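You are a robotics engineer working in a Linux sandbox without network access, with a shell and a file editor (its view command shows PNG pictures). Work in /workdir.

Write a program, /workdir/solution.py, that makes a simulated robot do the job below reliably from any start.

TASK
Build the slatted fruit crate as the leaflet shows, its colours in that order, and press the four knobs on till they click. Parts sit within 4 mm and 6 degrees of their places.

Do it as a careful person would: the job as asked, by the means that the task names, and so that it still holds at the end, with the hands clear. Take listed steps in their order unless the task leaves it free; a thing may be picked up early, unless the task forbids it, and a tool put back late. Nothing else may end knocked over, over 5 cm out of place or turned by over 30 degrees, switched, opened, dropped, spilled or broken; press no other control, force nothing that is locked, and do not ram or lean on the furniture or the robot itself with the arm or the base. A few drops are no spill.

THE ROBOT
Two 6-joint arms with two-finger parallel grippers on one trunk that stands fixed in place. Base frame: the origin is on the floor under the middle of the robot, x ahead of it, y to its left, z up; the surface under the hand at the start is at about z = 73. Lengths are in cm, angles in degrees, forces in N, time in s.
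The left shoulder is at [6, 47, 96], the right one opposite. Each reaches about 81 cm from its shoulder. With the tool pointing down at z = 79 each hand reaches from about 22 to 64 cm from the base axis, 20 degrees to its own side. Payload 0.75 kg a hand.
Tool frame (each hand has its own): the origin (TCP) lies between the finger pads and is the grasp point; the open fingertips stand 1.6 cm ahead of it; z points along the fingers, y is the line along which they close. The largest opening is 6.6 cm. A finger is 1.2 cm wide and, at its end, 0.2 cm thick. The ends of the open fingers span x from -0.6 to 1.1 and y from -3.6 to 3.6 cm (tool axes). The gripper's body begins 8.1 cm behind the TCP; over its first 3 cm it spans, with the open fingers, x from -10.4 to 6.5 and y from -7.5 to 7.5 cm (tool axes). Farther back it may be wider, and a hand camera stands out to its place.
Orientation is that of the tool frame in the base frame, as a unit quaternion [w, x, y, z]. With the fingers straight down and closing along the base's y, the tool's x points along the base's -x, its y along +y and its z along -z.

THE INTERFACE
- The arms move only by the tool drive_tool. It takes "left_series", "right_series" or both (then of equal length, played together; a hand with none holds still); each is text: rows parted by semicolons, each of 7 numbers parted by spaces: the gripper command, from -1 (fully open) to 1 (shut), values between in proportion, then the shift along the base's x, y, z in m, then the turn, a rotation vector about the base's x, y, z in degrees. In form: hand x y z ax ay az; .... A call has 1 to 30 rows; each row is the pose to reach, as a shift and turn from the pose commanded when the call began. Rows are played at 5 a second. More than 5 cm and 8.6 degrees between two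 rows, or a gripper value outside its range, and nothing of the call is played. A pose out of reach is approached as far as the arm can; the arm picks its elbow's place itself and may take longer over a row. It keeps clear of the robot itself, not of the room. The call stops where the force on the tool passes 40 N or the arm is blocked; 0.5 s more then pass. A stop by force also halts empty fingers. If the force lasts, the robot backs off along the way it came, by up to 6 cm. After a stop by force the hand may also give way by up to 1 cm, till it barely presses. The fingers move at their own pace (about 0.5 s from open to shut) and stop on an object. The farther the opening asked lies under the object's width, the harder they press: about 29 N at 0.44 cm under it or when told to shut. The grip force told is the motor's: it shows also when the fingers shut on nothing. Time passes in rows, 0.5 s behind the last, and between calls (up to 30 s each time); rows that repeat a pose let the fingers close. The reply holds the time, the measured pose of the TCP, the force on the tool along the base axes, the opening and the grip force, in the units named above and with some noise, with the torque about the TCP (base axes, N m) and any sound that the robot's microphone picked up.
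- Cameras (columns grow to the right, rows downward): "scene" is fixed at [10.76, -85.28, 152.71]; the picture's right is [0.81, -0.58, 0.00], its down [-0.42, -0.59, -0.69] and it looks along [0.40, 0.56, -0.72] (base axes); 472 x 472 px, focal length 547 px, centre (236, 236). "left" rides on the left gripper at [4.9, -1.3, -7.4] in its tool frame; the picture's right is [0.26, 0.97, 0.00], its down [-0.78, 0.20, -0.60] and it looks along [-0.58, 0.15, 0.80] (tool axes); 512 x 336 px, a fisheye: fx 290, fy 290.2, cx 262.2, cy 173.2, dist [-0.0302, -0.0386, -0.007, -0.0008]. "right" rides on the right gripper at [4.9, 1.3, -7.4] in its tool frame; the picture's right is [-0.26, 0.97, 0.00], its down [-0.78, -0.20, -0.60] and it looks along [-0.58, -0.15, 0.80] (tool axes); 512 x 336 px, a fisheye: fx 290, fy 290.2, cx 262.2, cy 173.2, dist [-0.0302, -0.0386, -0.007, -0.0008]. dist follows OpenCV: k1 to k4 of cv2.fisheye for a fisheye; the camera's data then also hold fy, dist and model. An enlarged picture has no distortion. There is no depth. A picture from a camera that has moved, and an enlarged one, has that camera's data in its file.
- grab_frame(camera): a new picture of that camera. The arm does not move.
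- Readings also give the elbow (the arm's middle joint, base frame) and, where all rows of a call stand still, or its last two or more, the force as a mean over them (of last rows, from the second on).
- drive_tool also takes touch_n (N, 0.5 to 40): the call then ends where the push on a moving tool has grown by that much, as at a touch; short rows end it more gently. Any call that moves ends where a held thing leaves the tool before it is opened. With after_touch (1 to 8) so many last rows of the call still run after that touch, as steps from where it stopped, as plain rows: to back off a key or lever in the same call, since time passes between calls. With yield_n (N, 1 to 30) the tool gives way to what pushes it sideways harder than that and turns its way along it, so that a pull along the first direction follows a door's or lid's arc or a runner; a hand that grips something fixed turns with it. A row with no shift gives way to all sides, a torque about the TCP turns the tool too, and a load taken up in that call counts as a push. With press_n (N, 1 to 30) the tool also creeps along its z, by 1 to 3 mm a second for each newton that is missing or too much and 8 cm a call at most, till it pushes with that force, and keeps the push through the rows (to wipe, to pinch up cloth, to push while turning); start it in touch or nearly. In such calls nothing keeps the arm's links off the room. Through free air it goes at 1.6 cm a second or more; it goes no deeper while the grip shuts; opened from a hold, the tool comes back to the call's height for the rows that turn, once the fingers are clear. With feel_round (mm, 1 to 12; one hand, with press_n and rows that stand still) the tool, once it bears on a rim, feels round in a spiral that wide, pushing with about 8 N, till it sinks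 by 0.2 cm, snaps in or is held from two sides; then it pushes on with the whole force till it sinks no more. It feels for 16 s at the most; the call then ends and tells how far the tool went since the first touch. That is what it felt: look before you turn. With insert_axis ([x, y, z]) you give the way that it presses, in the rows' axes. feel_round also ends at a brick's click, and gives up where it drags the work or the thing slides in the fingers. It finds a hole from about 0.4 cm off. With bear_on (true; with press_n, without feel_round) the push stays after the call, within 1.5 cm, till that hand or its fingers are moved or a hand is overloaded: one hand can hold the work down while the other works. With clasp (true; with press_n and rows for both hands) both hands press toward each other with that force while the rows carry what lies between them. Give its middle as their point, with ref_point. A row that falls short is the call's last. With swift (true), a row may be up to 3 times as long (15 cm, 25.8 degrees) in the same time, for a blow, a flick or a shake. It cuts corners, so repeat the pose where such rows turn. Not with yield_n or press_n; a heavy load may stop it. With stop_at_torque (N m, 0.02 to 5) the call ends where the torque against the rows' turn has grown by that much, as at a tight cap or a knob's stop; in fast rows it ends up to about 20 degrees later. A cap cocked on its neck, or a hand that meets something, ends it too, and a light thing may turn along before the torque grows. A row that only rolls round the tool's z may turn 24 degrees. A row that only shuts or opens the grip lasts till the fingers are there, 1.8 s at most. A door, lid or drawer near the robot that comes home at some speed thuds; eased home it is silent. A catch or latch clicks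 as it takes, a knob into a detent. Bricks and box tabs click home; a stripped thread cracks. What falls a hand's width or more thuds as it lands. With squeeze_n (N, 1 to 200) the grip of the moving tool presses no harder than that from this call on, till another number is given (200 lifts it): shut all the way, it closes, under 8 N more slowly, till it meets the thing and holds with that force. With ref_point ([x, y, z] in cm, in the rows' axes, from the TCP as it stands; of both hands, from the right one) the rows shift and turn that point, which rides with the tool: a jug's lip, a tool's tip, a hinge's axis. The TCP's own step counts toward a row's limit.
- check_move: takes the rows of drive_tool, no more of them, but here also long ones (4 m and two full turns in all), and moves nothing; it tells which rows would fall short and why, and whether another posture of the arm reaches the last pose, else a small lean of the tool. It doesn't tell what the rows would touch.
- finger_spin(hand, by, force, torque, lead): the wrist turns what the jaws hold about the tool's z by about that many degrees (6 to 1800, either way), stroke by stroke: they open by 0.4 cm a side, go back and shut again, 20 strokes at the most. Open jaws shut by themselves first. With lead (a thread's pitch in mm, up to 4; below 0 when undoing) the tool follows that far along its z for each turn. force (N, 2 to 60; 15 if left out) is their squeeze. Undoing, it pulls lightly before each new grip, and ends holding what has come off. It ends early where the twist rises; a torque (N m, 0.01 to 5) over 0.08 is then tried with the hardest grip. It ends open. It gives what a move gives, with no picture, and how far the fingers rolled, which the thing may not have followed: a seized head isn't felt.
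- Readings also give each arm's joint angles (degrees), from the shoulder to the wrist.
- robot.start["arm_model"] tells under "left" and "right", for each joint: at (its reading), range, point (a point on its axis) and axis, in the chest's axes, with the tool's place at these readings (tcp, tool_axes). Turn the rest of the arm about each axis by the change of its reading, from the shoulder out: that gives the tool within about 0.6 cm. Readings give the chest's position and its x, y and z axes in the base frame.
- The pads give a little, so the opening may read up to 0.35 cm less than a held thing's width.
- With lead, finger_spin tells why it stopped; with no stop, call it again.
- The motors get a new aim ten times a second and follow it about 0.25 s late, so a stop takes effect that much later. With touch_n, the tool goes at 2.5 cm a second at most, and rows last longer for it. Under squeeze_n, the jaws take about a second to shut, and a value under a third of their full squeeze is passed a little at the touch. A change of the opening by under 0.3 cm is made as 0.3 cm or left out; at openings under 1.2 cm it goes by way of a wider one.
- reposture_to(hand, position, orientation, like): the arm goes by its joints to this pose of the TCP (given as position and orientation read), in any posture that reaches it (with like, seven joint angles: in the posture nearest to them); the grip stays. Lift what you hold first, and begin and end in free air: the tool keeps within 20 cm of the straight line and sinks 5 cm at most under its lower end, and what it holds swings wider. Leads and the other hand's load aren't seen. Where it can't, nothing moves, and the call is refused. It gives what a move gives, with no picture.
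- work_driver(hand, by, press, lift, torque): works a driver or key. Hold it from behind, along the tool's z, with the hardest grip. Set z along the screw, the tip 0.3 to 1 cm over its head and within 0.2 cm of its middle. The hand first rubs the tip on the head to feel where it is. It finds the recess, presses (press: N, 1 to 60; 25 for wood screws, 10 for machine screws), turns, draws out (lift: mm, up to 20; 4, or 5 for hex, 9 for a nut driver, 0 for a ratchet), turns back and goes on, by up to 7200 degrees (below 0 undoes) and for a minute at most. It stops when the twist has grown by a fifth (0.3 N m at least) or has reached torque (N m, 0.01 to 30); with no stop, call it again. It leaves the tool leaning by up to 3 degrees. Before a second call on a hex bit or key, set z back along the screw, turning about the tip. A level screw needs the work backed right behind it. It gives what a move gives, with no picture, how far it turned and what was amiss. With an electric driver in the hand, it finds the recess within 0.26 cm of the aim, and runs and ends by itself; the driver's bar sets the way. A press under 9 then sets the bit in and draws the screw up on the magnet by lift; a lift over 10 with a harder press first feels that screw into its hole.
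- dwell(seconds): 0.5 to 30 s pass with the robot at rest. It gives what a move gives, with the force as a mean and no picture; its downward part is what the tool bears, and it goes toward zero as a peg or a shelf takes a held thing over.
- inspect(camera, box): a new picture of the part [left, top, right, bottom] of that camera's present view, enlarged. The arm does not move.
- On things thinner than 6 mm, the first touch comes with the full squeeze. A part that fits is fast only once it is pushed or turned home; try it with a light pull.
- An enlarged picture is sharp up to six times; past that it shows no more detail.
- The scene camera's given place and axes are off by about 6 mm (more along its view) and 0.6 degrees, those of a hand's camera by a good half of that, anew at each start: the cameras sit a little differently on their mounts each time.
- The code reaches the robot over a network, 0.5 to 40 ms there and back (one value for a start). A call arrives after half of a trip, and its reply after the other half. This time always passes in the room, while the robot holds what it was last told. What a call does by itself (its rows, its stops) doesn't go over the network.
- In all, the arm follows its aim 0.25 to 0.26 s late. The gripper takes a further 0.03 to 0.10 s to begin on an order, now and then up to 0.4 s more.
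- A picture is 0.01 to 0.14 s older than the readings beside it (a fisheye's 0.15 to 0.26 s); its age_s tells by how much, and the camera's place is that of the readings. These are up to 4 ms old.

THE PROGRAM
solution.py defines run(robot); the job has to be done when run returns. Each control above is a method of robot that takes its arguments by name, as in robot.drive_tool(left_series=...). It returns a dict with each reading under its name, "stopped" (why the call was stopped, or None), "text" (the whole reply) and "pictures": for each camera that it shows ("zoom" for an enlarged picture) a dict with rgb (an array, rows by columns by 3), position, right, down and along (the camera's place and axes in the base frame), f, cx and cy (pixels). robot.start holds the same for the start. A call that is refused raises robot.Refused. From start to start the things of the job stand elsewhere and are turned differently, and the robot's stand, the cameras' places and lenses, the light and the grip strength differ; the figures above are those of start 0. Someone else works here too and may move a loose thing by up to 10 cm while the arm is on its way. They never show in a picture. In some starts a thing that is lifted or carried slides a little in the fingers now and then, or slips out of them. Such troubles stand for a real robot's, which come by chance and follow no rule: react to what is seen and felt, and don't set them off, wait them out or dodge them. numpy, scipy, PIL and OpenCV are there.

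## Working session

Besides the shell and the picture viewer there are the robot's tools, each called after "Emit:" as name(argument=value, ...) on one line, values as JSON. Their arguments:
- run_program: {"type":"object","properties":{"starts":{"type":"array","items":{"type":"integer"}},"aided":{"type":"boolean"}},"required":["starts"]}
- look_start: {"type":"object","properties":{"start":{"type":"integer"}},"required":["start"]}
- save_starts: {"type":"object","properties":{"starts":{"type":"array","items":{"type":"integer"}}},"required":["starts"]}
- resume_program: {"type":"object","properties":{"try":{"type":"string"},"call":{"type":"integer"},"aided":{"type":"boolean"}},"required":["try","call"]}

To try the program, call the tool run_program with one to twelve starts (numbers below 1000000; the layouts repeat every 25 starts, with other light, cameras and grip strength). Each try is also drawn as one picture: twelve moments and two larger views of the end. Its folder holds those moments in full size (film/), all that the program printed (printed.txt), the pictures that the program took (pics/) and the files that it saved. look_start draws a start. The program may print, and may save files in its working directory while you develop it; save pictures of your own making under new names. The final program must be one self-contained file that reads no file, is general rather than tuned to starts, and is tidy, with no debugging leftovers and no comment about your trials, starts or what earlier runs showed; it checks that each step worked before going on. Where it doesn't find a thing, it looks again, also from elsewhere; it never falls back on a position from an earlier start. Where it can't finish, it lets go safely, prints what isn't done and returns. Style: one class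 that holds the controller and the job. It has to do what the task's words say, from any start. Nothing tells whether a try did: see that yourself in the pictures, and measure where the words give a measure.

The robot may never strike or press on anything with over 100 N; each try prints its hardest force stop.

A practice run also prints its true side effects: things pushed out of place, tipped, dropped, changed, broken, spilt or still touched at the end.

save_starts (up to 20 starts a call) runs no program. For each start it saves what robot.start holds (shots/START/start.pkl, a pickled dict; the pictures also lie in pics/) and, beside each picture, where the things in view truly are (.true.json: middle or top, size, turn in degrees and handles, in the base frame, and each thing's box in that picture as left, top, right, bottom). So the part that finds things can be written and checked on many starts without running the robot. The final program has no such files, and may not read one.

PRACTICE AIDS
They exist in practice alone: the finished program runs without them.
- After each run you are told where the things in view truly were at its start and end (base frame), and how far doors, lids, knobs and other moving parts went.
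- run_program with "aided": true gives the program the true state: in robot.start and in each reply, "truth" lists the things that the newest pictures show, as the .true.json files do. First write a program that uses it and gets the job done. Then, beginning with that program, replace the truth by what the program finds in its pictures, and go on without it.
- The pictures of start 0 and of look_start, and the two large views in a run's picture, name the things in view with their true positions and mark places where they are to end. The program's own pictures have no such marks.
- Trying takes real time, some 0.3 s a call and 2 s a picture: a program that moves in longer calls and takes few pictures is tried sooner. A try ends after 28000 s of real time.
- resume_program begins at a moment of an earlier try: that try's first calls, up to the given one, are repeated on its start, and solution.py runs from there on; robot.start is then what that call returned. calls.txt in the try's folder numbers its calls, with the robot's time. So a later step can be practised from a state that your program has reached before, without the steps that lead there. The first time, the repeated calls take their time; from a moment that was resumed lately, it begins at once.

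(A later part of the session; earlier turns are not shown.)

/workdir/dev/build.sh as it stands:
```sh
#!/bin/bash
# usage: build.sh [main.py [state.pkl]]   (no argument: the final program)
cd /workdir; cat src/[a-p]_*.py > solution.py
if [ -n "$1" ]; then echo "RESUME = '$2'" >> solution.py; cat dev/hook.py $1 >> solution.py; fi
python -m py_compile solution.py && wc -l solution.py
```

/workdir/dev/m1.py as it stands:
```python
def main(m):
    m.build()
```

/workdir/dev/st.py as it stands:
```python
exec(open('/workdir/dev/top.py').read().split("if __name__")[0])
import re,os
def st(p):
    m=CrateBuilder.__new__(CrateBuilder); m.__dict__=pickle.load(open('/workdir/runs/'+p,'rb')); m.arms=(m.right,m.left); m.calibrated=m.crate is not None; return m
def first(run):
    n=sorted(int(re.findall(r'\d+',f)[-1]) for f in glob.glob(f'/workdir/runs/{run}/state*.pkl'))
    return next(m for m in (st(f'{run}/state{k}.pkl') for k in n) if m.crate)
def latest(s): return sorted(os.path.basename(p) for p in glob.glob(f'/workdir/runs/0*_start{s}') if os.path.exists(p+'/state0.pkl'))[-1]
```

View /tmp/m.png

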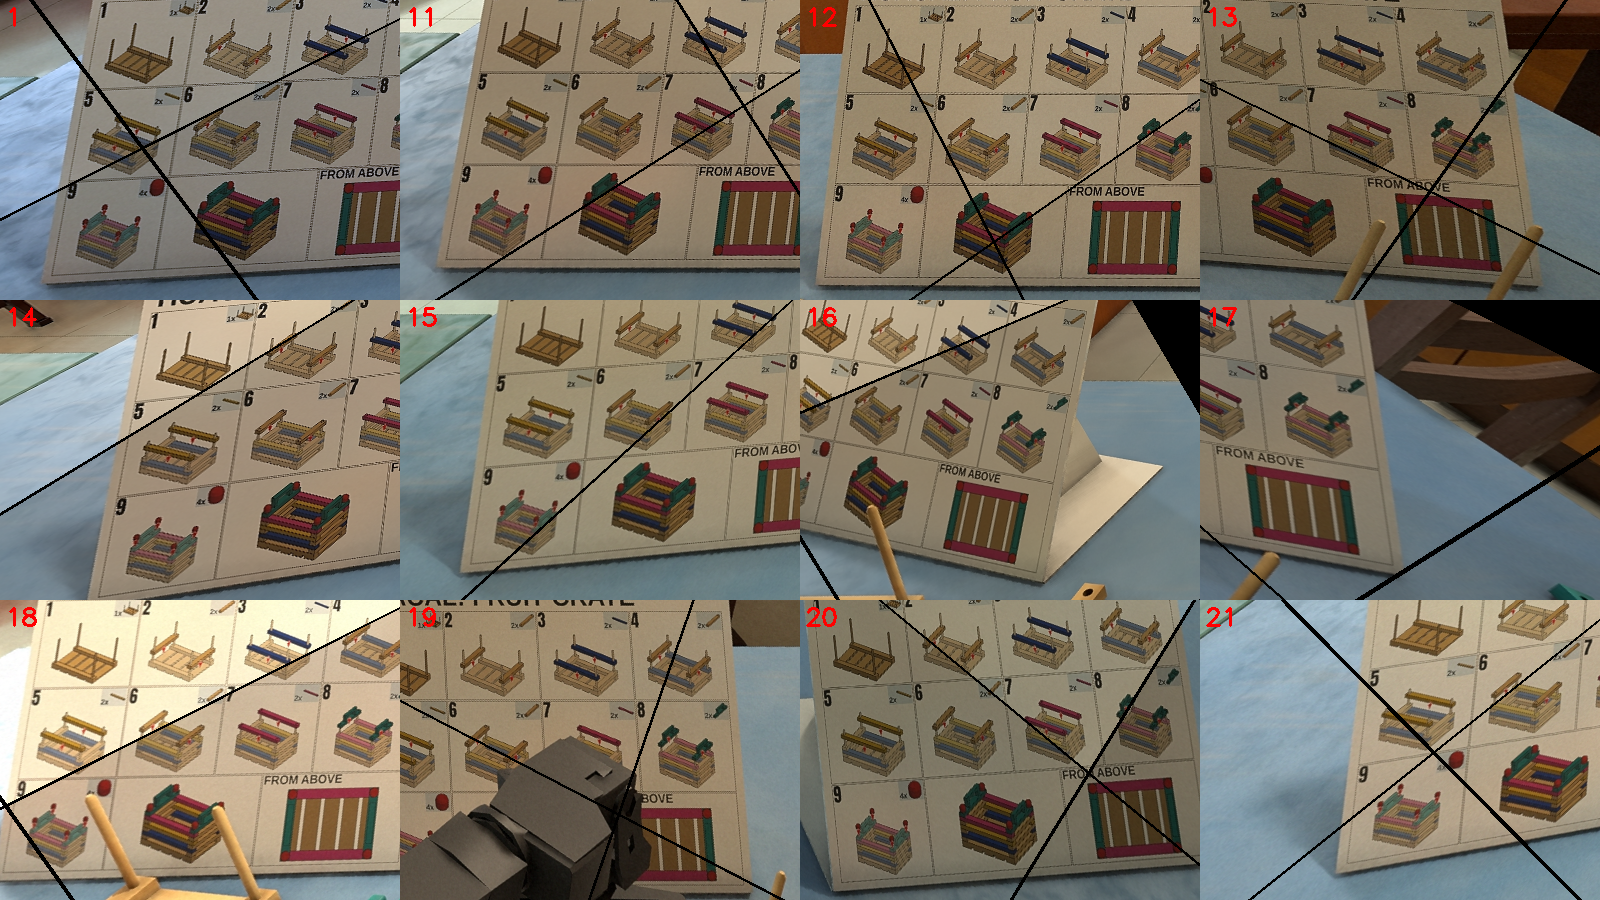

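```bash
cd /workdir; OMP_NUM_THREADS=1 timeout 300 python3 dev/dry.py 0 12 21 2>&1 | cut -c1-170; cp -r src /tmp/src_021; dev/build.sh dev/m1.py
```

```text
start 0 views [3, 3, 3, 3]
  move place_crate 0 r knob/red from [ 26. -12.] roll 111 tilt  0 off  0.0 -> [ 38. -66.] roll  88 tilt 23 cost 20.4 effort 0.0
  built 18 moves 9 time 12
start 12 views [3, 3, 3, 3]
  drag left blue [67.51 16.7 ] [60.93 19.1 ]
  move fetch 3 l long/blue from [63.  9.] roll   0 tilt 48 off -8.7 -> [60. -5.] roll   0 tilt 48 cost 17.0 effort 1.8
  built 18 moves 8 time 12
start 21 views [3, 3, 3, 3]
  move fetch 3 l long/blue from [57. 12.] roll   0 tilt 24 off  8.0 -> [49. -4.] roll   0 tilt 24 cost 13.8 effort 1.1
  built 18 moves 8 time 16
1796 solution.py
```

Emit:
run_program(starts=[22,23,24,25,27,28,29,31,32,33,34,35])

```text
start 22: the program ran to its end; ended at 1443 s after 1374 calls; force stops 0; side effects: none; picture: runs/021_start22/film.png
truly, at the start (base frame, cm): crate floor middle [56.5, -27.3, 80.5], turned -81.0 degrees; short slat middle [38.4, -42.2, 74.6], turned 1.0 degrees; short slat middle [38.5, -47.8, 74.6], turned 1.0 degrees; long blue slat middle [62.9, -2.1, 74.6], turned 107.0 degrees; long blue slat middle [44.0, 0.8, 74.6], turned -89.0 degrees; short slat middle [38.6, -53.4, 74.6], turned 1.0 degrees; short slat middle [38.0, -65.7, 74.3], turned -167.0 degrees; long yellow slat middle [49.6, 0.9, 74.6], turned -89.0 degrees; long yellow slat middle [31.4, 1.4, 74.6], turned -105.0 degrees; short slat middle [56.4, -42.0, 74.6], turned 1.0 degrees; short slat middle [59.5, -47.6, 74.6], turned 168.0 degrees; long pink slat middle [55.2, 1.0, 74.6], turned -89.0 degrees; long pink slat middle [38.4, 0.8, 74.6], turned -89.0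 degrees; handle slat middle [56.6, -53.2, 76.3], turned 1.0 degrees; handle slat middle [56.7, -58.8, 76.3], turned 1.0 degrees; crate knob middle [39.2, -18.1, 75.0], turned 137.0 degrees
truly, at the end (base frame, cm): crate floor middle [43.5, -27.4, 80.5], turned -81.0 degrees; short slat middle [42.0, -17.7, 76.7], turned 9.0 degrees; short slat middle [42.0, -17.8, 79.5], turned 9.0 degrees; long blue slat middle [50.2, -26.3, 78.1], turned 99.0 degrees; long blue slat middle [36.8, -28.4, 78.1], turned 99.0 degrees; short slat middle [45.0, -37.1, 76.7], turned 9.0 degrees; short slat middle [45.1, -37.0, 82.3], turned -171.0 degrees; long yellow slat middle [50.2, -26.4, 80.9], turned -81.0 degrees; long yellow slat middle [36.9, -28.4, 80.9], turned -81.0 degrees; short slat middle [42.1, -17.8, 82.3], turned 9.0 degrees; short slat middle [45.0, -37.1, 79.5], turned -171.0 degrees; long pink slat middle [36.8, -28.4, 83.7], turned -81.0 degrees; long pink slat middle [50.2, -26.4, 83.7], turned -81.0 degrees; handle slat middle [45.0, -37.0, 86.8], turned 9.0 degrees; handle slat middle [42.0, -17.7, 86.8], turned 9.0 degrees; crate knob middle [38.3, -38.1, 87.0], turned 127.0 degrees
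built 18 [1374 t1444] real 2194

start 23: the program ran to its end; ended at 2495 s after 2071 calls; force stops 0; side effects: crate knob3 on the floor; picture: runs/021_start23/film.png
truly, at the start (base frame, cm): crate floor middle [52.0, -18.9, 80.5], turned -89.0 degrees; short slat middle [37.7, -35.8, 74.6], turned 62.0 degrees; short slat middle [36.7, -18.8, 74.6], turned 86.0 degrees; long blue slat middle [60.9, 7.5, 74.6], turned -89.0 degrees; long blue slat middle [44.2, 7.2, 74.6], turned -89.0 degrees; short slat middle [39.1, -47.1, 74.6], turned 1.0 degrees; short slat middle [39.2, -52.7, 74.6], turned 1.0 degrees; long yellow slat middle [50.2, 16.7, 74.6], turned -94.0 degrees; long yellow slat middle [40.5, 4.3, 74.6], turned 93.0 degrees; short slat middle [56.8, -35.6, 74.6], turned 1.0 degrees; short slat middle [57.0, -41.2, 74.6], turned 1.0 degrees; long pink slat middle [55.4, 7.4, 74.6], turned -89.0 degrees; long pink slat middle [27.6, 11.1, 74.2], turned -92.0 degrees; handle slat middle [57.1, -46.8, 76.3], turned 1.0 degrees; handle slat middle [56.4, -59.7, 76.1], turned -133.0 degrees; crate knob middle [27.7, -17.7, 74.1], turned 97.0 degrees
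truly, at the end (base frame, cm): crate floor middle [39.4, -22.7, 80.5], turned -90.0 degrees; short slat middle [39.4, -12.9, 79.5], turned 0.0 degrees; short slat middle [39.4, -32.4, 79.5], turned 0.0 degrees; long blue slat middle [32.7, -22.6, 78.1], turned 90.0 degrees; long blue slat middle [46.2, -22.7, 78.1], turned 90.0 degrees; short slat middle [39.4, -32.5, 82.3], turned 0.0 degrees; short slat middle [39.5, -12.8, 82.3], turned -180.0 degrees; long yellow slat middle [32.6, -22.7, 80.9], turned -90.0 degrees; long yellow slat middle [46.2, -22.6, 80.9], turned 90.0 degrees; short slat middle [39.5, -12.9, 76.7], turned 0.0 degrees; short slat middle [39.4, -32.4, 76.7], turned 0.0 degrees; long pink slat middle [46.2, -22.7, 83.7], turned -90.0 degrees; long pink slat middle [19.7, 4.1, 5.3], turned 83.0 degrees; handle slat middle [57.1, -46.9, 76.3], turned 1.0 degrees; handle slat middle [56.4, -59.9, 76.1], turned -133.0 degrees; crate knob middle [37.0, -69.5, 74.1], turned 45.0 degrees
Not done: these parts are not on the crate: 1 pink long, 2 teal handle, 4 red knob; no pink long part can be reached.
built 11 [2071 t2495] real 3198

start 24: the program ran to its end; ended at 1075 s after 1093 calls; force stops 0; side effects: none; picture: runs/021_start24/film.png
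truly, at the start (base frame, cm): crate floor middle [46.2, -19.1, 80.5], turned -92.0 degrees; short slat middle [28.5, -27.2, 74.6], turned 24.0 degrees; short slat middle [32.0, -41.1, 74.6], turned -2.0 degrees; long blue slat middle [56.5, 6.8, 74.6], turned -92.0 degrees; long blue slat middle [39.7, 7.3, 74.6], turned -92.0 degrees; short slat middle [41.2, -57.6, 74.6], turned 178.0 degrees; short slat middle [31.6, -52.3, 74.6], turned -2.0 degrees; long yellow slat middle [45.3, 7.1, 74.6], turned -92.0 degrees; long yellow slat middle [28.5, 7.6, 74.6], turned -92.0 degrees; short slat middle [57.3, -31.6, 74.6], turned 90.0 degrees; short slat middle [50.0, -41.6, 74.6], turned -2.0 degrees; long pink slat middle [51.4, 16.2, 74.6], turned 81.0 degrees; long pink slat middle [34.1, 7.5, 74.6], turned -92.0 degrees; handle slat middle [51.7, -47.7, 76.3], turned 174.0 degrees; handle slat middle [49.6, -52.8, 76.3], turned -2.0 degrees; crate knob middle [29.5, -36.5, 75.0], turned -63.0 degrees
truly, at the end (base frame, cm): crate floor middle [41.8, -27.0, 80.5], turned -90.0 degrees; short slat middle [41.9, -17.2, 76.7], turned 0.0 degrees; short slat middle [41.8, -17.3, 79.5], turned 0.0 degrees; long blue slat middle [48.6, -27.1, 78.1], turned 90.0 degrees; long blue slat middle [35.1, -27.0, 78.1], turned 90.0 degrees; short slat middle [41.9, -36.9, 82.3], turned -180.0 degrees; short slat middle [41.8, -17.3, 82.3], turned -180.0 degrees; long yellow slat middle [35.0, -27.1, 80.9], turned -90.0 degrees; long yellow slat middle [48.5, -26.9, 80.9], turned -90.0 degrees; short slat middle [41.9, -36.8, 79.5], turned -180.0 degrees; short slat middle [41.9, -36.8, 76.7], turned 0.0 degrees; long pink slat middle [35.0, -27.0, 83.7], turned 90.0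 degrees; long pink slat middle [48.6, -26.9, 83.7], turned -90.0 degrees; handle slat middle [41.8, -36.8, 86.8], turned -180.0 degrees; handle slat middle [41.7, -17.2, 86.8], turned 180.0 degrees; crate knob middle [35.0, -36.8, 87.0], turned -50.0 degrees
built 18 [1093 t1075] real 1955

start 25: the program ran to its end; ended at 1177 s after 1168 calls; force stops 0; side effects: none; picture: runs/021_start25/film.png
truly, at the start (base frame, cm): crate floor middle [57.1, -20.6, 80.5], turned -96.0 degrees; short slat middle [37.8, -34.2, 74.6], turned -2.0 degrees; short slat middle [35.2, -28.5, 74.6], turned -15.0 degrees; long blue slat middle [62.3, 7.9, 74.6], turned -92.0 degrees; long blue slat middle [45.5, 8.5, 74.6], turned -92.0 degrees; short slat middle [37.4, -45.4, 74.6], turned -2.0 degrees; short slat middle [37.2, -51.0, 74.6], turned -2.0 degrees; long yellow slat middle [51.1, 8.3, 74.6], turned -92.0 degrees; long yellow slat middle [34.3, 8.9, 74.6], turned -92.0 degrees; short slat middle [55.8, -34.9, 74.6], turned -2.0 degrees; short slat middle [47.8, -39.6, 74.6], turned 2.0 degrees; long pink slat middle [56.7, 8.1, 74.6], turned -92.0 degrees; long pink slat middle [39.9, 8.7, 74.6], turned -92.0 degrees; handle slat middle [62.4, -52.2, 76.3], turned -138.0 degrees; handle slat middle [51.5, -56.4, 76.3], turned -81.0 degrees; crate knob middle [25.9, -12.0, 74.2], turned 142.0 degrees
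truly, at the end (base frame, cm): crate floor middle [42.0, -23.8, 80.5], turned -96.0 degrees; short slat middle [41.0, -33.5, 79.5], turned 174.0 degrees; short slat middle [43.0, -14.1, 79.5], turned -5.0 degrees; long blue slat middle [35.3, -23.1, 78.1], turned -96.0 degrees; long blue slat middle [48.7, -24.6, 78.1], turned -96.0 degrees; short slat middle [41.0, -33.5, 82.3], turned -6.0 degrees; short slat middle [43.0, -14.1, 82.3], turned 174.0 degrees; long yellow slat middle [35.3, -23.2, 80.9], turned -96.0 degrees; long yellow slat middle [48.7, -24.5, 80.9], turned -96.0 degrees; short slat middle [41.0, -33.6, 76.7], turned 174.0 degrees; short slat middle [42.9, -14.1, 76.7], turned -6.0 degrees; long pink slat middle [35.3, -23.2, 83.7], turned -96.0 degrees; long pink slat middle [48.7, -24.6, 83.7], turned -96.0 degrees; handle slat middle [40.9, -33.5, 86.8], turned 174.0 degrees; handle slat middle [43.1, -14.1, 86.8], turned -6.0 degrees; crate knob middle [47.7, -34.3, 87.0], turned 70.0 degrees
built 18 [1168 t1177] real 1935

start 27: the program ran to its end; ended at 1369 s after 1326 calls; force stops 0; side effects: none; picture: runs/021_start27/film.png
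truly, at the start (base frame, cm): crate floor middle [46.7, -15.0, 80.5], turned -90.0 degrees; short slat middle [33.3, -31.8, 74.6], turned 0.0 degrees; short slat middle [33.3, -37.4, 74.6], turned 0.0 degrees; long blue slat middle [56.2, 11.3, 74.6], turned -90.0 degrees; long blue slat middle [39.4, 11.2, 74.6], turned -90.0 degrees; short slat middle [33.3, -43.0, 74.6], turned 0.0 degrees; short slat middle [33.3, -48.6, 74.6], turned 0.0 degrees; long yellow slat middle [43.8, 19.1, 74.6], turned -94.0 degrees; long yellow slat middle [28.2, 11.2, 74.6], turned -90.0 degrees; short slat middle [35.1, -56.2, 73.7], turned -5.0 degrees; short slat middle [63.2, -14.2, 73.7], turned 88.0 degrees; long pink slat middle [50.6, 11.2, 74.6], turned -90.0 degrees; long pink slat middle [33.8, 11.2, 74.6], turned -90.0 degrees; handle slat middle [51.3, -42.9, 76.3], turned 0.0 degrees; handle slat middle [55.2, -51.5, 76.3], turned 148.0 degrees; crate knob middle [36.1, -25.2, 75.0], turned 162.0 degrees
truly, at the end (base frame, cm): crate floor middle [41.4, -22.3, 80.5], turned -90.0 degrees; short slat middle [41.4, -12.5, 76.7], turned 0.0 degrees; short slat middle [41.3, -12.6, 79.5], turned 0.0 degrees; long blue slat middle [34.6, -22.4, 78.1], turned 90.0 degrees; long blue slat middle [48.1, -22.3, 78.1], turned -90.0 degrees; short slat middle [41.3, -32.1, 76.7], turned 0.0 degrees; short slat middle [41.4, -32.1, 79.5], turned 0.0 degrees; long yellow slat middle [34.6, -22.2, 80.9], turned -90.0 degrees; long yellow slat middle [48.1, -22.4, 80.9], turned -90.0 degrees; short slat middle [41.4, -12.5, 82.3], turned -180.0 degrees; short slat middle [41.4, -32.0, 82.3], turned 0.0 degrees; long pink slat middle [34.6, -22.2, 83.7], turned -90.0 degrees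; long pink slat middle [48.2, -22.3, 83.7], turned -90.0 degrees; handle slat middle [41.3, -32.0, 86.8], turned 0.0 degrees; handle slat middle [41.4, -12.5, 86.8], turned 0.0 degrees; crate knob middle [48.2, -12.5, 87.0], turned -135.0 degrees
built 18 [1326 t1369] real 2254

start 28: the program ran to its end; ended at 1135 s after 1173 calls; force stops 0; side effects: none; picture: runs/021_start28/film.png
truly, at the start (base frame, cm): crate floor middle [50.7, -15.8, 80.5], turned -91.0 degrees; short slat middle [36.6, -25.1, 74.6], turned -84.0 degrees; short slat middle [37.9, -36.2, 74.6], turned 178.0 degrees; long blue slat middle [63.8, 21.0, 74.6], turned -76.0 degrees; long blue slat middle [43.9, 10.6, 74.6], turned -91.0 degrees; short slat middle [35.5, -51.8, 74.6], turned -94.0 degrees; short slat middle [48.0, -55.4, 74.4], turned -175.0 degrees; long yellow slat middle [49.5, 10.5, 74.6], turned -91.0 degrees; long yellow slat middle [32.7, 10.8, 74.6], turned -91.0 degrees; short slat middle [55.3, -35.7, 74.6], turned -152.0 degrees; short slat middle [65.4, -11.2, 74.1], turned -90.0 degrees; long pink slat middle [55.1, 10.3, 74.6], turned -91.0 degrees; long pink slat middle [38.3, 10.7, 74.6], turned -91.0 degrees; handle slat middle [58.5, -44.8, 76.3], turned -4.0 degrees; handle slat middle [54.4, -49.5, 76.3], turned -1.0 degrees; crate knob middle [32.3, -8.8, 75.0], turned 135.0 degrees
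truly, at the end (base frame, cm): crate floor middle [40.5, -22.5, 80.5], turned -92.0 degrees; short slat middle [40.0, -32.3, 76.7], turned -2.0 degrees; short slat middle [40.8, -12.7, 76.7], turned -2.0 degrees; long blue slat middle [33.7, -22.2, 78.1], turned -93.0 degrees; long blue slat middle [47.2, -22.8, 78.1], turned -92.0 degrees; short slat middle [40.8, -12.7, 79.5], turned -2.0 degrees; short slat middle [40.1, -32.3, 82.3], turned 177.0 degrees; long yellow slat middle [33.7, -22.3, 80.9], turned -92.0 degrees; long yellow slat middle [47.2, -22.8, 80.9], turned -92.0 degrees; short slat middle [40.0, -32.2, 79.5], turned -2.0 degrees; short slat middle [40.8, -12.7, 82.3], turned -2.0 degrees; long pink slat middle [33.7, -22.3, 83.7], turned -92.0 degrees; long pink slat middle [47.3, -22.8, 83.7], turned -92.0 degrees; handle slat middle [40.9, -12.7, 86.8], turned -2.0 degrees; handle slat middle [40.1, -32.2, 86.8], turned -2.0 degrees; crate knob middle [34.0, -12.4, 87.0], turned -127.0 degrees
built 18 [1173 t1135] real 1956

start 29: the program ran to its end; ended at 1409 s after 1399 calls; force stops 0; side effects: none; picture: runs/021_start29/film.png
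truly, at the start (base frame, cm): crate floor middle [56.6, -10.9, 80.5], turned -98.0 degrees; short slat middle [44.1, -25.5, 74.6], turned 0.0 degrees; short slat middle [44.1, -31.1, 74.6], turned 0.0 degrees; long blue slat middle [69.4, 22.6, 74.6], turned 119.0 degrees; long blue slat middle [50.5, 17.5, 74.6], turned -90.0 degrees; short slat middle [44.1, -36.7, 74.6], turned 0.0 degrees; short slat middle [44.4, -48.2, 74.5], turned 18.0 degrees; long yellow slat middle [56.1, 17.4, 74.6], turned -90.0 degrees; long yellow slat middle [37.2, 17.6, 74.6], turned -101.0 degrees; short slat middle [62.1, -25.6, 74.6], turned 0.0 degrees; short slat middle [70.4, -14.3, 74.6], turned -95.0 degrees; long pink slat middle [61.7, 17.4, 74.6], turned -90.0 degrees; long pink slat middle [44.9, 17.5, 74.6], turned -90.0 degrees; handle slat middle [62.1, -36.8, 76.3], turned 0.0 degrees; handle slat middle [62.0, -42.4, 76.3], turned 0.0 degrees; crate knob middle [40.9, -13.4, 75.0], turned 169.0 degrees
truly, at the end (base frame, cm): crate floor middle [47.7, -27.4, 80.5], turned -68.0 degrees; short slat middle [43.9, -18.4, 79.5], turned 22.0 degrees; short slat middle [44.0, -18.3, 82.3], turned 22.0 degrees; long blue slat middle [53.9, -24.9, 78.1], turned 112.0 degrees; long blue slat middle [41.4, -29.9, 78.1], turned -68.0 degrees; short slat middle [51.4, -36.5, 76.7], turned 22.0 degrees; short slat middle [51.4, -36.5, 82.3], turned 22.0 degrees; long yellow slat middle [54.0, -24.9, 80.9], turned -68.0 degrees; long yellow slat middle [41.4, -29.8, 80.9], turned 112.0 degrees; short slat middle [44.0, -18.3, 76.7], turned 22.0 degrees; short slat middle [51.3, -36.4, 79.5], turned 22.0 degrees; long pink slat middle [41.4, -30.0, 83.7], turned -68.0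 degrees; long pink slat middle [54.0, -24.9, 83.7], turned -68.0 degrees; handle slat middle [51.3, -36.5, 86.8], turned 22.0 degrees; handle slat middle [44.0, -18.3, 86.8], turned 22.0 degrees; crate knob middle [50.3, -15.7, 87.0], turned -115.0 degrees
built 18 [1399 t1409] real 2119

start 31: the program ran to its end; ended at 1769 s after 1658 calls; force stops 0; side effects: none; picture: runs/021_start31/film.png
truly, at the start (base frame, cm): crate floor middle [50.0, -9.7, 80.5], turned 177.0 degrees; short slat middle [32.9, -25.6, 74.6], turned 0.0 degrees; short slat middle [32.9, -31.2, 74.6], turned 0.0 degrees; long blue slat middle [59.2, 18.7, 74.6], turned -78.0 degrees; long blue slat middle [39.1, 17.4, 74.6], turned -90.0 degrees; short slat middle [33.0, -36.8, 74.6], turned 0.0 degrees; short slat middle [33.0, -42.4, 74.6], turned 0.0 degrees; long yellow slat middle [44.7, 17.4, 74.6], turned -90.0 degrees; long yellow slat middle [27.9, 17.4, 74.6], turned -90.0 degrees; short slat middle [50.9, -25.6, 74.6], turned 0.0 degrees; short slat middle [50.9, -31.2, 74.6], turned 0.0 degrees; long pink slat middle [50.3, 17.4, 74.6], turned -90.0 degrees; long pink slat middle [33.5, 17.4, 74.6], turned -90.0 degrees; handle slat middle [51.0, -36.8, 76.3], turned 0.0 degrees; handle slat middle [47.3, -49.7, 76.0], turned 161.0 degrees; crate knob middle [31.5, 2.6, 75.0], turned -23.0 degrees
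truly, at the end (base frame, cm): crate floor middle [36.9, -17.4, 80.5], turned -180.0 degrees; short slat middle [46.7, -17.3, 79.5], turned -90.0 degrees; short slat middle [46.7, -17.3, 76.7], turned -90.0 degrees; long blue slat middle [36.9, -24.1, 78.1], turned -180.0 degrees; long blue slat middle [36.8, -10.6, 78.1], turned -180.0 degrees; short slat middle [46.8, -17.3, 82.3], turned 90.0 degrees; short slat middle [27.1, -17.5, 82.3], turned 91.0 degrees; long yellow slat middle [36.9, -24.2, 80.9], turned -180.0 degrees; long yellow slat middle [36.8, -10.6, 80.9], turned -180.0 degrees; short slat middle [27.1, -17.4, 79.5], turned 90.0 degrees; short slat middle [27.1, -17.4, 76.7], turned -89.0 degrees; long pink slat middle [36.9, -24.2, 83.7], turned -180.0 degrees; long pink slat middle [36.8, -10.6, 83.7], turned -180.0 degrees; handle slat middle [46.7, -17.3, 86.8], turned -90.0 degrees; handle slat middle [27.2, -17.4, 86.8], turned -90.0 degrees; crate knob middle [27.1, -10.6, 87.0], turned -41.0 degrees
built 18 [1658 t1769] real 2580

start 32: the program ran to its end; ended at 1675 s after 1513 calls; force stops 0; side effects: none; picture: runs/021_start32/film.png
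truly, at the start (base frame, cm): crate floor middle [52.7, -20.0, 80.5], turned -104.0 degrees; short slat middle [42.5, -37.0, 74.6], turned 0.0 degrees; short slat middle [39.0, -42.6, 74.6], turned -177.0 degrees; long blue slat middle [65.5, 6.0, 74.6], turned -90.0 degrees; long blue slat middle [48.7, 6.0, 74.6], turned -90.0 degrees; short slat middle [42.5, -48.2, 74.6], turned 0.0 degrees; short slat middle [41.6, -59.5, 74.6], turned -87.0 degrees; long yellow slat middle [54.3, 6.0, 74.6], turned -90.0 degrees; long yellow slat middle [37.5, 6.0, 74.6], turned -90.0 degrees; short slat middle [69.3, -35.9, 74.6], turned -81.0 degrees; short slat middle [57.9, -60.6, 74.3], turned 13.0 degrees; long pink slat middle [59.9, 6.0, 74.6], turned -90.0 degrees; long pink slat middle [42.6, 15.9, 74.6], turned 91.0 degrees; handle slat middle [60.5, -48.2, 76.3], turned 0.0 degrees; handle slat middle [60.5, -53.8, 76.3], turned 0.0 degrees; crate knob middle [35.7, -20.1, 75.0], turned -164.0 degrees
truly, at the end (base frame, cm): crate floor middle [43.4, -27.3, 80.5], turned -94.0 degrees; short slat middle [44.1, -17.5, 76.7], turned -3.0 degrees; short slat middle [42.8, -37.0, 79.5], turned -4.0 degrees; long blue slat middle [36.7, -26.8, 78.1], turned 86.0 degrees; long blue slat middle [50.2, -27.8, 78.1], turned -94.0 degrees; short slat middle [42.8, -37.1, 76.7], turned -4.0 degrees; short slat middle [44.2, -17.4, 79.5], turned -4.0 degrees; long yellow slat middle [36.7, -26.8, 80.9], turned -94.0 degrees; long yellow slat middle [50.2, -27.7, 80.9], turned -94.0 degrees; short slat middle [44.0, -17.6, 82.3], turned -4.0 degrees; short slat middle [42.8, -37.0, 82.3], turned 176.0 degrees; long pink slat middle [36.7, -26.9, 83.7], turned -94.0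 degrees; long pink slat middle [50.2, -27.8, 83.7], turned 86.0 degrees; handle slat middle [44.2, -17.5, 86.8], turned -4.0 degrees; handle slat middle [42.8, -37.0, 86.8], turned -4.0 degrees; crate knob middle [50.9, -17.9, 87.0], turned 112.0 degrees
built 18 [1513 t1675] real 2392

start 33: the program ran to its end; ended at 1406 s after 1432 calls; force stops 0; side effects: none; picture: runs/021_start33/film.png
truly, at the start (base frame, cm): crate floor middle [60.2, -6.0, 80.5], turned 7.0 degrees; short slat middle [43.5, -24.9, 74.6], turned -1.0 degrees; short slat middle [43.2, -29.0, 74.6], turned -2.0 degrees; long blue slat middle [67.5, 18.9, 74.6], turned -92.0 degrees; long blue slat middle [51.0, 29.4, 74.6], turned 94.0 degrees; short slat middle [38.9, -35.0, 74.6], turned 8.0 degrees; short slat middle [42.9, -40.2, 74.6], turned -2.0 degrees; long yellow slat middle [56.3, 19.2, 74.6], turned -92.0 degrees; long yellow slat middle [39.5, 19.7, 74.6], turned -92.0 degrees; short slat middle [64.8, -21.8, 74.6], turned 157.0 degrees; short slat middle [61.2, -29.5, 74.6], turned -2.0 degrees; long pink slat middle [61.9, 19.1, 74.6], turned -92.0 degrees; long pink slat middle [45.1, 19.5, 74.6], turned -92.0 degrees; handle slat middle [54.6, -45.1, 76.3], turned -8.0 degrees; handle slat middle [60.9, -40.7, 76.3], turned -2.0 degrees; crate knob middle [35.5, 15.0, 75.0], turned 93.0 degrees
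truly, at the end (base frame, cm): crate floor middle [44.0, -25.4, 80.5], turned 84.0 degrees; short slat middle [45.0, -15.7, 79.5], turned 174.0 degrees; short slat middle [45.0, -15.7, 76.7], turned -6.0 degrees; long blue slat middle [37.2, -24.6, 78.1], turned -96.0 degrees; long blue slat middle [50.7, -26.2, 78.1], turned -96.0 degrees; short slat middle [45.1, -15.6, 82.3], turned -6.0 degrees; short slat middle [42.9, -35.1, 76.7], turned -7.0 degrees; long yellow slat middle [37.3, -24.7, 80.9], turned -97.0 degrees; long yellow slat middle [50.7, -26.1, 80.9], turned -96.0 degrees; short slat middle [42.9, -35.2, 82.3], turned -6.0 degrees; short slat middle [42.9, -35.1, 79.5], turned -6.0 degrees; long pink slat middle [37.3, -24.7, 83.7], turned -96.0 degrees; long pink slat middle [50.8, -26.1, 83.7], turned -96.0 degrees; handle slat middle [45.1, -15.7, 86.8], turned -6.0 degrees; handle slat middle [43.0, -35.1, 86.8], turned 174.0 degrees; crate knob middle [51.8, -16.4, 87.0], turned 32.0 degrees
built 18 [1432 t1406] real 2170

start 34: the program ran to its end; ended at 1185 s after 1188 calls; force stops 0; side effects: none; picture: runs/021_start34/film.png
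truly, at the start (base frame, cm): crate floor middle [52.2, -13.6, 80.5], turned -89.0 degrees; short slat middle [39.7, -28.6, 74.6], turned 6.0 degrees; short slat middle [38.9, -36.1, 74.6], turned 1.0 degrees; long blue slat middle [61.1, 20.3, 74.6], turned -82.0 degrees; long blue slat middle [44.6, 12.6, 74.6], turned -89.0 degrees; short slat middle [39.0, -41.7, 74.6], turned 1.0 degrees; short slat middle [38.1, -50.5, 74.6], turned 174.0 degrees; long yellow slat middle [51.1, 16.1, 74.6], turned -89.0 degrees; long yellow slat middle [33.4, 12.4, 74.6], turned -89.0 degrees; short slat middle [63.3, -15.3, 74.6], turned 89.0 degrees; short slat middle [64.6, -54.2, 74.1], turned 2.0 degrees; long pink slat middle [55.8, 12.7, 74.6], turned -89.0 degrees; long pink slat middle [40.2, 6.7, 74.6], turned 94.0 degrees; handle slat middle [63.2, -41.9, 76.3], turned 5.0 degrees; handle slat middle [57.0, -47.1, 76.3], turned 1.0 degrees; crate knob middle [39.8, -15.2, 75.0], turned 53.0 degrees
truly, at the end (base frame, cm): crate floor middle [38.3, -21.6, 80.5], turned -90.0 degrees; short slat middle [38.3, -11.8, 76.7], turned -180.0 degrees; short slat middle [38.3, -11.9, 79.5], turned 0.0 degrees; long blue slat middle [31.4, -21.7, 78.1], turned 90.0 degrees; long blue slat middle [45.0, -21.7, 78.1], turned -90.0 degrees; short slat middle [38.3, -31.4, 76.7], turned 0.0 degrees; short slat middle [38.3, -31.5, 79.5], turned 180.0 degrees; long yellow slat middle [31.5, -21.7, 80.9], turned 90.0 degrees; long yellow slat middle [45.0, -21.7, 80.9], turned -90.0 degrees; short slat middle [38.2, -31.4, 82.3], turned 0.0 degrees; short slat middle [38.2, -11.8, 82.3], turned 0.0 degrees; long pink slat middle [31.4, -21.7, 83.7], turned -90.0 degrees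; long pink slat middle [45.0, -21.7, 83.7], turned 90.0 degrees; handle slat middle [38.2, -31.4, 86.8], turned 0.0 degrees; handle slat middle [38.2, -11.9, 86.8], turned 0.0 degrees; crate knob middle [31.5, -31.4, 87.0], turned 24.0 degrees
built 18 [1188 t1185] real 2014

start 35: the program ran to its end; ended at 1059 s after 1075 calls; force stops 0; side effects: none; picture: runs/021_start35/film.png
truly, at the start (base frame, cm): crate floor middle [51.0, -18.3, 80.5], turned -90.0 degrees; short slat middle [37.5, -35.1, 74.6], turned 0.0 degrees; short slat middle [37.4, -40.7, 74.6], turned 0.0 degrees; long blue slat middle [61.6, 4.9, 74.6], turned -103.0 degrees; long blue slat middle [43.7, 7.9, 74.6], turned -90.0 degrees; short slat middle [40.7, -57.2, 74.6], turned -58.0 degrees; short slat middle [29.1, -58.6, 74.5], turned -74.0 degrees; long yellow slat middle [49.3, 7.9, 74.6], turned -90.0 degrees; long yellow slat middle [32.5, 7.9, 74.6], turned -90.0 degrees; short slat middle [55.5, -35.2, 74.6], turned 0.0 degrees; short slat middle [58.1, -57.2, 74.6], turned 12.0 degrees; long pink slat middle [54.9, 7.9, 74.6], turned -90.0 degrees; long pink slat middle [38.1, 7.9, 74.6], turned -90.0 degrees; handle slat middle [55.4, -46.4, 76.3], turned 0.0 degrees; handle slat middle [55.4, -52.0, 76.3], turned 0.0 degrees; crate knob middle [50.2, -39.7, 75.0], turned 24.0 degrees
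truly, at the end (base frame, cm): crate floor middle [36.5, -22.0, 80.5], turned -90.0 degrees; short slat middle [36.5, -31.7, 76.7], turned -180.0 degrees; short slat middle [36.5, -12.1, 82.3], turned 1.0 degrees; long blue slat middle [43.3, -21.9, 78.1], turned -90.0 degrees; long blue slat middle [29.8, -22.0, 78.1], turned -90.0 degrees; short slat middle [36.6, -31.7, 79.5], turned -180.0 degrees; short slat middle [36.6, -31.8, 82.3], turned -180.0 degrees; long yellow slat middle [29.8, -22.0, 80.9], turned -90.0 degrees; long yellow slat middle [43.3, -22.0, 80.9], turned -90.0 degrees; short slat middle [36.6, -12.1, 76.7], turned 0.0 degrees; short slat middle [36.6, -12.2, 79.5], turned 0.0 degrees; long pink slat middle [29.7, -22.0, 83.7], turned -90.0 degrees; long pink slat middle [43.3, -22.0, 83.7], turned -90.0 degrees; handle slat middle [36.5, -31.8, 86.8], turned 1.0 degrees; handle slat middle [36.5, -12.2, 86.8], turned 0.0 degrees; crate knob middle [29.7, -12.2, 87.0], turned 141.0 degrees
built 18 [1075 t1059] real 1984
```

```bash
cd /workdir; for r in runs/021_start*; do echo "$r snaps $(grep -c "'snap'" $r/log.txt) thuds $(grep -c thud $r/log.txt)"; grep SETBACK $r/log.txt | cut -c1-170 | head -8; done; grep -v "^  " runs/021_start23/log.txt | cut -c1-150 | head -60
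```

```text
runs/021_start22 snaps 4 thuds 0
[531] SETBACK the fingers missed the wood short part pick<complete<work<build<main<run<<module><_run_code<_run_module_as_ma
runs/021_start23 snaps 0 thuds 2
[550] SETBACK the right arm stopped in row 3 (right hand): the held thing left the tool; the commanded pose is now the measured one play<lead<lift<pick<complete<work<buil
[922] SETBACK no pink long part can be reached fetch<complete<work<build<main<run<<module><_run_code<_run_module_as_m
[1020] SETBACK no pink long part can be reached fetch<complete<work<build<main<run<<module><_run_code<_run_module_as_m
[1152] SETBACK no pink long part can be reached fetch<complete<work<build<main<run<<module><_run_code<_run_module_as_m
[1285] SETBACK no pink long part can be reached fetch<complete<work<build<main<run<<module><_run_code<_run_module_as_m
[1408] SETBACK no pink long part can be reached fetch<complete<work<build<main<run<<module><_run_code<_run_module_as_m
[1540] SETBACK no pink long part can be reached fetch<complete<work<build<main<run<<module><_run_code<_run_module_as_m
[1672] SETBACK no pink long part can be reached fetch<complete<work<build<main<run<<module><_run_code<_run_module_as_m
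runs/021_start24 snaps 4 thuds 0
runs/021_start25 snaps 4 thuds 0
runs/021_start27 snaps 4 thuds 0
[145] SETBACK the fingers missed the wood short part pick<move<place_crate<work<build<main<run<<module><_run_code<_run_modu
runs/021_start28 snaps 4 thuds 0
runs/021_start29 snaps 4 thuds 0
[259] SETBACK the fingers missed the red knob part pick<move<place_crate<work<build<main<run<<module><_run_code<_run_modu
[1354] SETBACK the right arm fell short of its aim play<lead<travel<visit<thread<complete<work<build<main<run<<module><_r
runs/021_start31 snaps 4 thuds 0
[433] SETBACK the blue long part does not go onto the posts thread<complete<work<build<main<run<<module><_run_code<_run_module_as_
[998] SETBACK the right arm stopped in row 1 (right hand): the held thing left the tool; the commanded pose is now the measured one play<lead<travel<visit<thread<complete
[1114] SETBACK the right arm stopped in row 4 (right hand): the held thing left the tool; the commanded pose is now the measured one play<lead<lift<pick<complete<work<bui
runs/021_start32 snaps 4 thuds 0
[166] SETBACK the fingers missed the red knob part pick<move<place_crate<work<build<main<run<<module><_run_code<_run_modu
[476] SETBACK the right arm stopped in row 1 (right hand): the held thing left the tool; the commanded pose is now the measured one play<lead<travel<visit<thread<complete
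[772] SETBACK the right arm stopped in row 4 (right hand): the held thing left the tool; the commanded pose is now the measured one play<lead<lift<pick<complete<work<buil
runs/021_start33 snaps 4 thuds 0
runs/021_start34 snaps 4 thuds 0
runs/021_start35 snaps 4 thuds 0
[0 t0] recover
[101 t135] study [34.6  -2.59 74.96] [0. 0. 1.] True
[114 t155] study [ 27.68 -17.5   74.16] [-0.98 -0.17 -0.02] True
[126 t171] study [ 35.33 -57.56  75.01] [0. 0. 1.] True
[135 t184] study [ 67.28 -14.59  74.3 ] [ 0.92  0.1  -0.37] True
[135 t184] survey 18 mat [ 47.   -18.67] crate [ 51.82 -18.66] minq 0.67 built 0
[135 t184] pick right short wood [ 37.59 -35.59  74.6 ] roll -0 z [ 0.  0. -1.] off -2.6 cost 4.0
[148 t197] put [ 35.74 -36.5   75.87] [-0.01 -0.   -1.  ]
[157 t207] pick right short wood [ 36.5  -18.59  74.59] roll 0 z [ 0.  0. -1.] off 0.4 cost 4.8
[170 t219] put [ 40.4  -63.49  74.9 ] [-0.01 -0.01 -1.  ]
[179 t229] pick right knob red [ 27.68 -17.5   74.16] roll 91 z [-0.25 -0.04 -0.97] off 0.0 cost 20.8
[194 t242] put [ 37.54 -70.08  75.24] [-0.22  0.22 -0.95]
[213 t267] study [ 36.99 -69.5   74.23] [-0.69  0.72 -0.02] True
[213 t267] pull [ 51.82 -18.66] [ 39.  -21.5] 91 91 [-1.95  6.8   2.67] [-0.34  0.   -0.94]
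[235 t288] pick right knob red [ 67.28 -14.59  74.3 ] roll 112 z [ 0.67  0.07 -0.74] off -0.0 cost 24.4
[250 t304] put [ 50.34 -54.88  75.93] [ 0.38  0.65 -0.66]
[269 t327] study [ 50.56 -55.13  75.14] [ 0.47  0.88 -0.02] True
[269 t327] pick right short wood [ 56.71 -35.35  74.61] roll 0 z [ 0.  0. -1.] off -3.5 cost 1.0
[282 t340] thread [9.8  0.   2.75]
[308 t361] settle short wood 
[308 t361] pick right short wood [ 56.83 -40.98  74.61] roll -0 z [ 0.  0. -1.] off -3.5 cost 1.0
[321 t372] thread [-9.8   0.    2.75]
[348 t393] settle short wood 
[348 t393] pick right short wood [ 38.52 -36.61  74.59] roll -1 z [ 0.  0. -1.] off 0.4 cost 3.2
[361 t405] put [ 55.01 -30.93  75.85] [-0.   -0.01 -1.  ]
[370 t415] pick left long blue [60.78  7.77 74.59] roll 0 z [ 0.09 -0.58 -0.81] off 9.1 cost 1.9
[384 t435] put [49.72 -0.59 75.79] [ 0.15 -0.58 -0.8 ]
[393 t443] pick right long blue [52.05 -9.44 74.63] roll -1 z [ 0.  0. -1.] off -6.5 cost 1.0
[407 t459] thread [0.   6.8  4.15]
[436 t485] settle long blue 
[436 t485] pick left long blue [43.93  7.41 74.6 ] roll 0 z [-0.3  -0.5  -0.81] off 9.1 cost 3.8
[450 t502] put [49.54  0.05 75.57] [ 0.17 -0.55 -0.82]
[459 t511] pick right long blue [51.99 -9.36 74.65] roll 0 z [ 0.  0. -1.] off -6.5 cost 1.0
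[473 t527] thread [ 0.   -6.8   4.15]
[501 t553] settle long blue 
[501 t553] pick right short wood [ 54.99 -30.49  74.58] roll 0 z [ 0.  0. -1.] off 3.5 cost 0.4
[514 t569] thread [9.8  0.   5.55]
[539 t590] settle short wood 
[539 t590] pick right short wood [ 40.33 -63.6   73.66] roll -2 z [ 0.  0. -1.] off -3.5 cost 0.4
[550] SETBACK the right arm stopped in row 3 (right hand): the held thing left the tool; the commanded pose is now the measured one play<lead<lift<pic
[550 t605] recover
[616 t701] study [ 50.55 -55.12  75.15] [ 0.47  0.88 -0.02] True
[629 t720] study [ 36.96 -69.53  74.26] [-0.69  0.72 -0.02] True
[641 t736] study [ 35.31 -57.56  75.01] [0. 0. 1.] True
[641 t736] survey 16 mat [ 47.   -18.67] crate [ 39.2  -21.67] minq 0.59 built 5
[641 t736] pick right short wood [ 39.62 -63.52  73.68] roll -0 z [ 0.  0. -1.] off -3.5 cost 0.4
[654 t751] thread [-9.8   0.    5.55]
[680 t771] settle short wood 
[680 t771] pick right long yellow [33.34  6.78 74.62] roll 1 z [ 0.  0. -1.] off -6.5 cost 0.6
[693 t783] thread [ 0.   -6.8   6.95]
[720 t805] settle long yellow 
[720 t805] pick left long yellow [49.93 16.95 74.66] roll 0 z [ 0.  0. -1.] off -0.4 cost -1.8
[735 t821] put [39.71  5.22 75.73] [ 0.01  0.   -1.  ]
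[745 t829] pick right long yellow [40.06  5.69 74.56] roll -1 z [ 0.  0. -1.] off -6.5 cost 0.6
[759 t845] thread [0.   6.8  6.95]
[784 t865] settle long yellow 
[784 t865] pick right short wood [ 38.91 -46.99  74.59] roll -0 z [ 0.  0. -1.] off -3.5 cost 0.5
[797 t879] thread [-9.8   0.    8.35]
[823 t899] settle short wood 
[823 t899] pick right short wood [ 39.04 -52.58  74.59] roll -0 z [ 0.  0. -1.] off -3.5 cost 0.7
```

View /workdir/runs/021_start23/film.png

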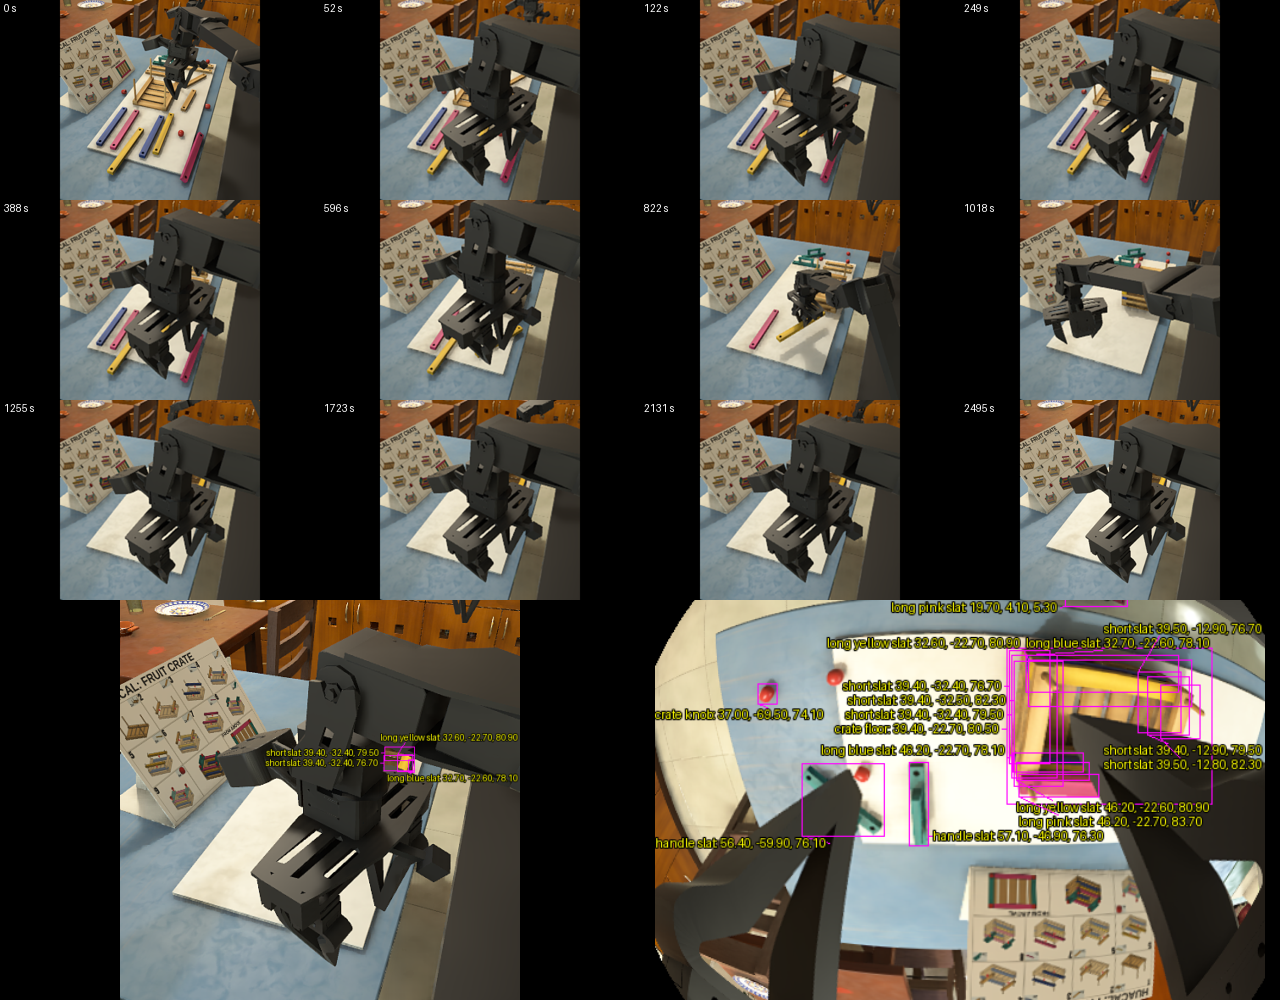

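```bash
cd /workdir; awk '/^\[436 t485\] pick/,/^\[473 /' runs/021_start23/log.txt | cut -c1-200 | grep -v "stops so far': 0" | head -60; grep -n thud runs/021_start23/log.txt | cut -c1-200; ls runs/021_start23/state*
```

```text
[436 t485] pick left long blue [43.93  7.41 74.6 ] roll 0 z [-0.3  -0.5  -0.81] off 9.1 cost 3.8
     lead z 108.00 err [0.48 0.22 0.81] [ 0.64  2.26 -0.33] F [7.5 3.1 4.7]
     lead z 81.17 err [-0.15  0.04 -0.66] [ 1.09  0.65 -0.82] F [-11.3   6.    3. ]
   fit#43 long loose q 0.95 n 61 d [ 0.1   0.09 -0.13  0.39  0.04  0.1 ]
     lead z 78.73 err [0.24 0.16 0.33] [ 0.1  -0.58 -0.  ] F [ 3.5 -2.6  3.4]
     lead z 77.33 err [-0.21 -0.02 -0.29] [ 0.12  0.24 -0.01] F [-11.6   5.6   4.5]
     lead z 76.43 err [-0.05  0.02  0.11] [-0.25  0.22  0.09] F [-5.8  2.8  4.1]
     lead z 75.93 err [-0.02  0.09  0.03] [ 0.03 -0.17 -0.11] F [-4.4  2.8  4.6]
     lead z 75.63 err [-0.19  0.09 -0.16] [ 0.19  0.2  -0.25] F [-11.3   6.4   5.7]
     lead z 75.53 err [-0.18 -0.03 -0.05] [-0.06  0.26 -0.  ] F [-11.8   5.2   5.1]
   sink -> -0.05
   !reply {'heard': 'thud, thud, thud, thud'}
   grip 0 2.11 33.5
   !reply {'heard': 'thud'}
     lead z 79.45 err [ 0.    0.01 -0.71] [ 0.63  0.43 -0.02] F [12.9 -5.6 -7.2]
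   fit#44 long held q 0.85 n 39 d [-0.73  0.23  0.28  0.68  0.78 -0.74]
[450 t502] put [49.54  0.05 75.57] [ 0.17 -0.55 -0.82]
     lead z 79.07 err [-0.12  0.38  0.41] [ 1.25 -1.1  -0.43] F [ 4.2 -1.8  3.7]
     lead z 77.37 err [-0.13  0.22 -0.23] [0.35 0.34 0.19] F [-11.5  10.7   5.1]
     lead z 76.47 err [ 0.25 -0.12  0.02] [0.13 0.09 0.34] F [-13.3  10.4   4.4]
     lead z 75.97 err [ 0.15 -0.19  0.25] [-0.77 -0.4  -0.2 ] F [ 3.4 -3.4  3. ]
     lead z 75.67 err [-0.02  0.01 -0.11] [-0.06  0.02 -0.07] F [-4.1  3.1  3.8]
   sink -> -0.01
   grip 3.5 3.49 0.0
     lead z 81.04 err [-0.34 -0.09 -1.43] [ 0.74  0.44 -0.76] F [ 11.9 -10.9  -6.6]
   fit#45 long loose q 0.93 n 54 d [ 0.14 -0.03  0.05  0.32 -0.05  0.02]
[459 t511] pick right long blue [51.99 -9.36 74.65] roll 0 z [ 0.  0. -1.] off -6.5 cost 1.0
     lead z 108.00 err [ 1.08 -0.76  2.84] [-0.37  2.74 -0.03] F [ 8.6 -2.6  5. ]
     lead z 81.25 err [-0.97  0.02 -0.76] [-0.23  1.56  0.14] F [-16.5 -10.3   1. ]
   fit#46 long loose q 0.79 n 122 d [-0.05 -0.07 -0.06 -0.41 -0.09  0.3 ]
     lead z 78.88 err [ 0.08 -0.14  0.01] [ 0.13  0.1  -0.05] F [-16.8  -9.7   3.2]
     lead z 77.48 err [ 0.15  0.02 -0.05] [ 0.11 -0.14  0.19] F [-0.8 -0.4  4.2]
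     lead z 76.58 err [0.17 0.03 0.11] [ 0.19 -0.45  0.24] F [3.3 1.6 4.4]
     lead z 76.08 err [-0.05 -0.02 -0.11] [-0.18  0.21 -0.16] F [-0.3  0.5  3. ]
     lead z 75.78 err [-0.13 -0.05 -0.22] [-0.27  0.28 -0.14] F [-9.3 -5.9  3.3]
     lead z 75.68 err [-0.06 -0.03 -0.05] [-0.24  0.13  0.02] F [-8.2 -7.3 -2.5]
   sink -> -0.05
   grip 0 2.09 33.5
     lead z 79.75 err [-0.21 -0.2  -1.24] [-0.66  0.92  0.15] F [-2.1  0.2 -6.5]
   fit#47 long held q 0.92 n 90 d [ 0.09 -0.07 -0.14 -0.57 -0.05 -0.4 ]
[473 t527] thread [ 0.   -6.8   4.15]
412:   !reply {'heard': 'thud, thud, thud, thud'}
414:   !reply {'heard': 'thud'}
runs/021_start23/state0.pkl
runs/021_start23/state1020.pkl
runs/021_start23/state1152.pkl
runs/021_start23/state1285.pkl
runs/021_start23/state135.pkl
runs/021_start23/state1408.pkl
runs/021_start23/state1540.pkl
runs/021_start23/state1672.pkl
runs/021_start23/state1804.pkl
runs/021_start23/state1936.pkl
runs/021_start23/state2068.pkl
runs/021_start23/state269.pkl
runs/021_start23/state370.pkl
runs/021_start23/state501.pkl
runs/021_start23/state550.pkl
runs/021_start23/state641.pkl
runs/021_start23/state680.pkl
runs/021_start23/state784.pkl
runs/021_start23/state859.pkl
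runs/021_start23/state922.pkl
```

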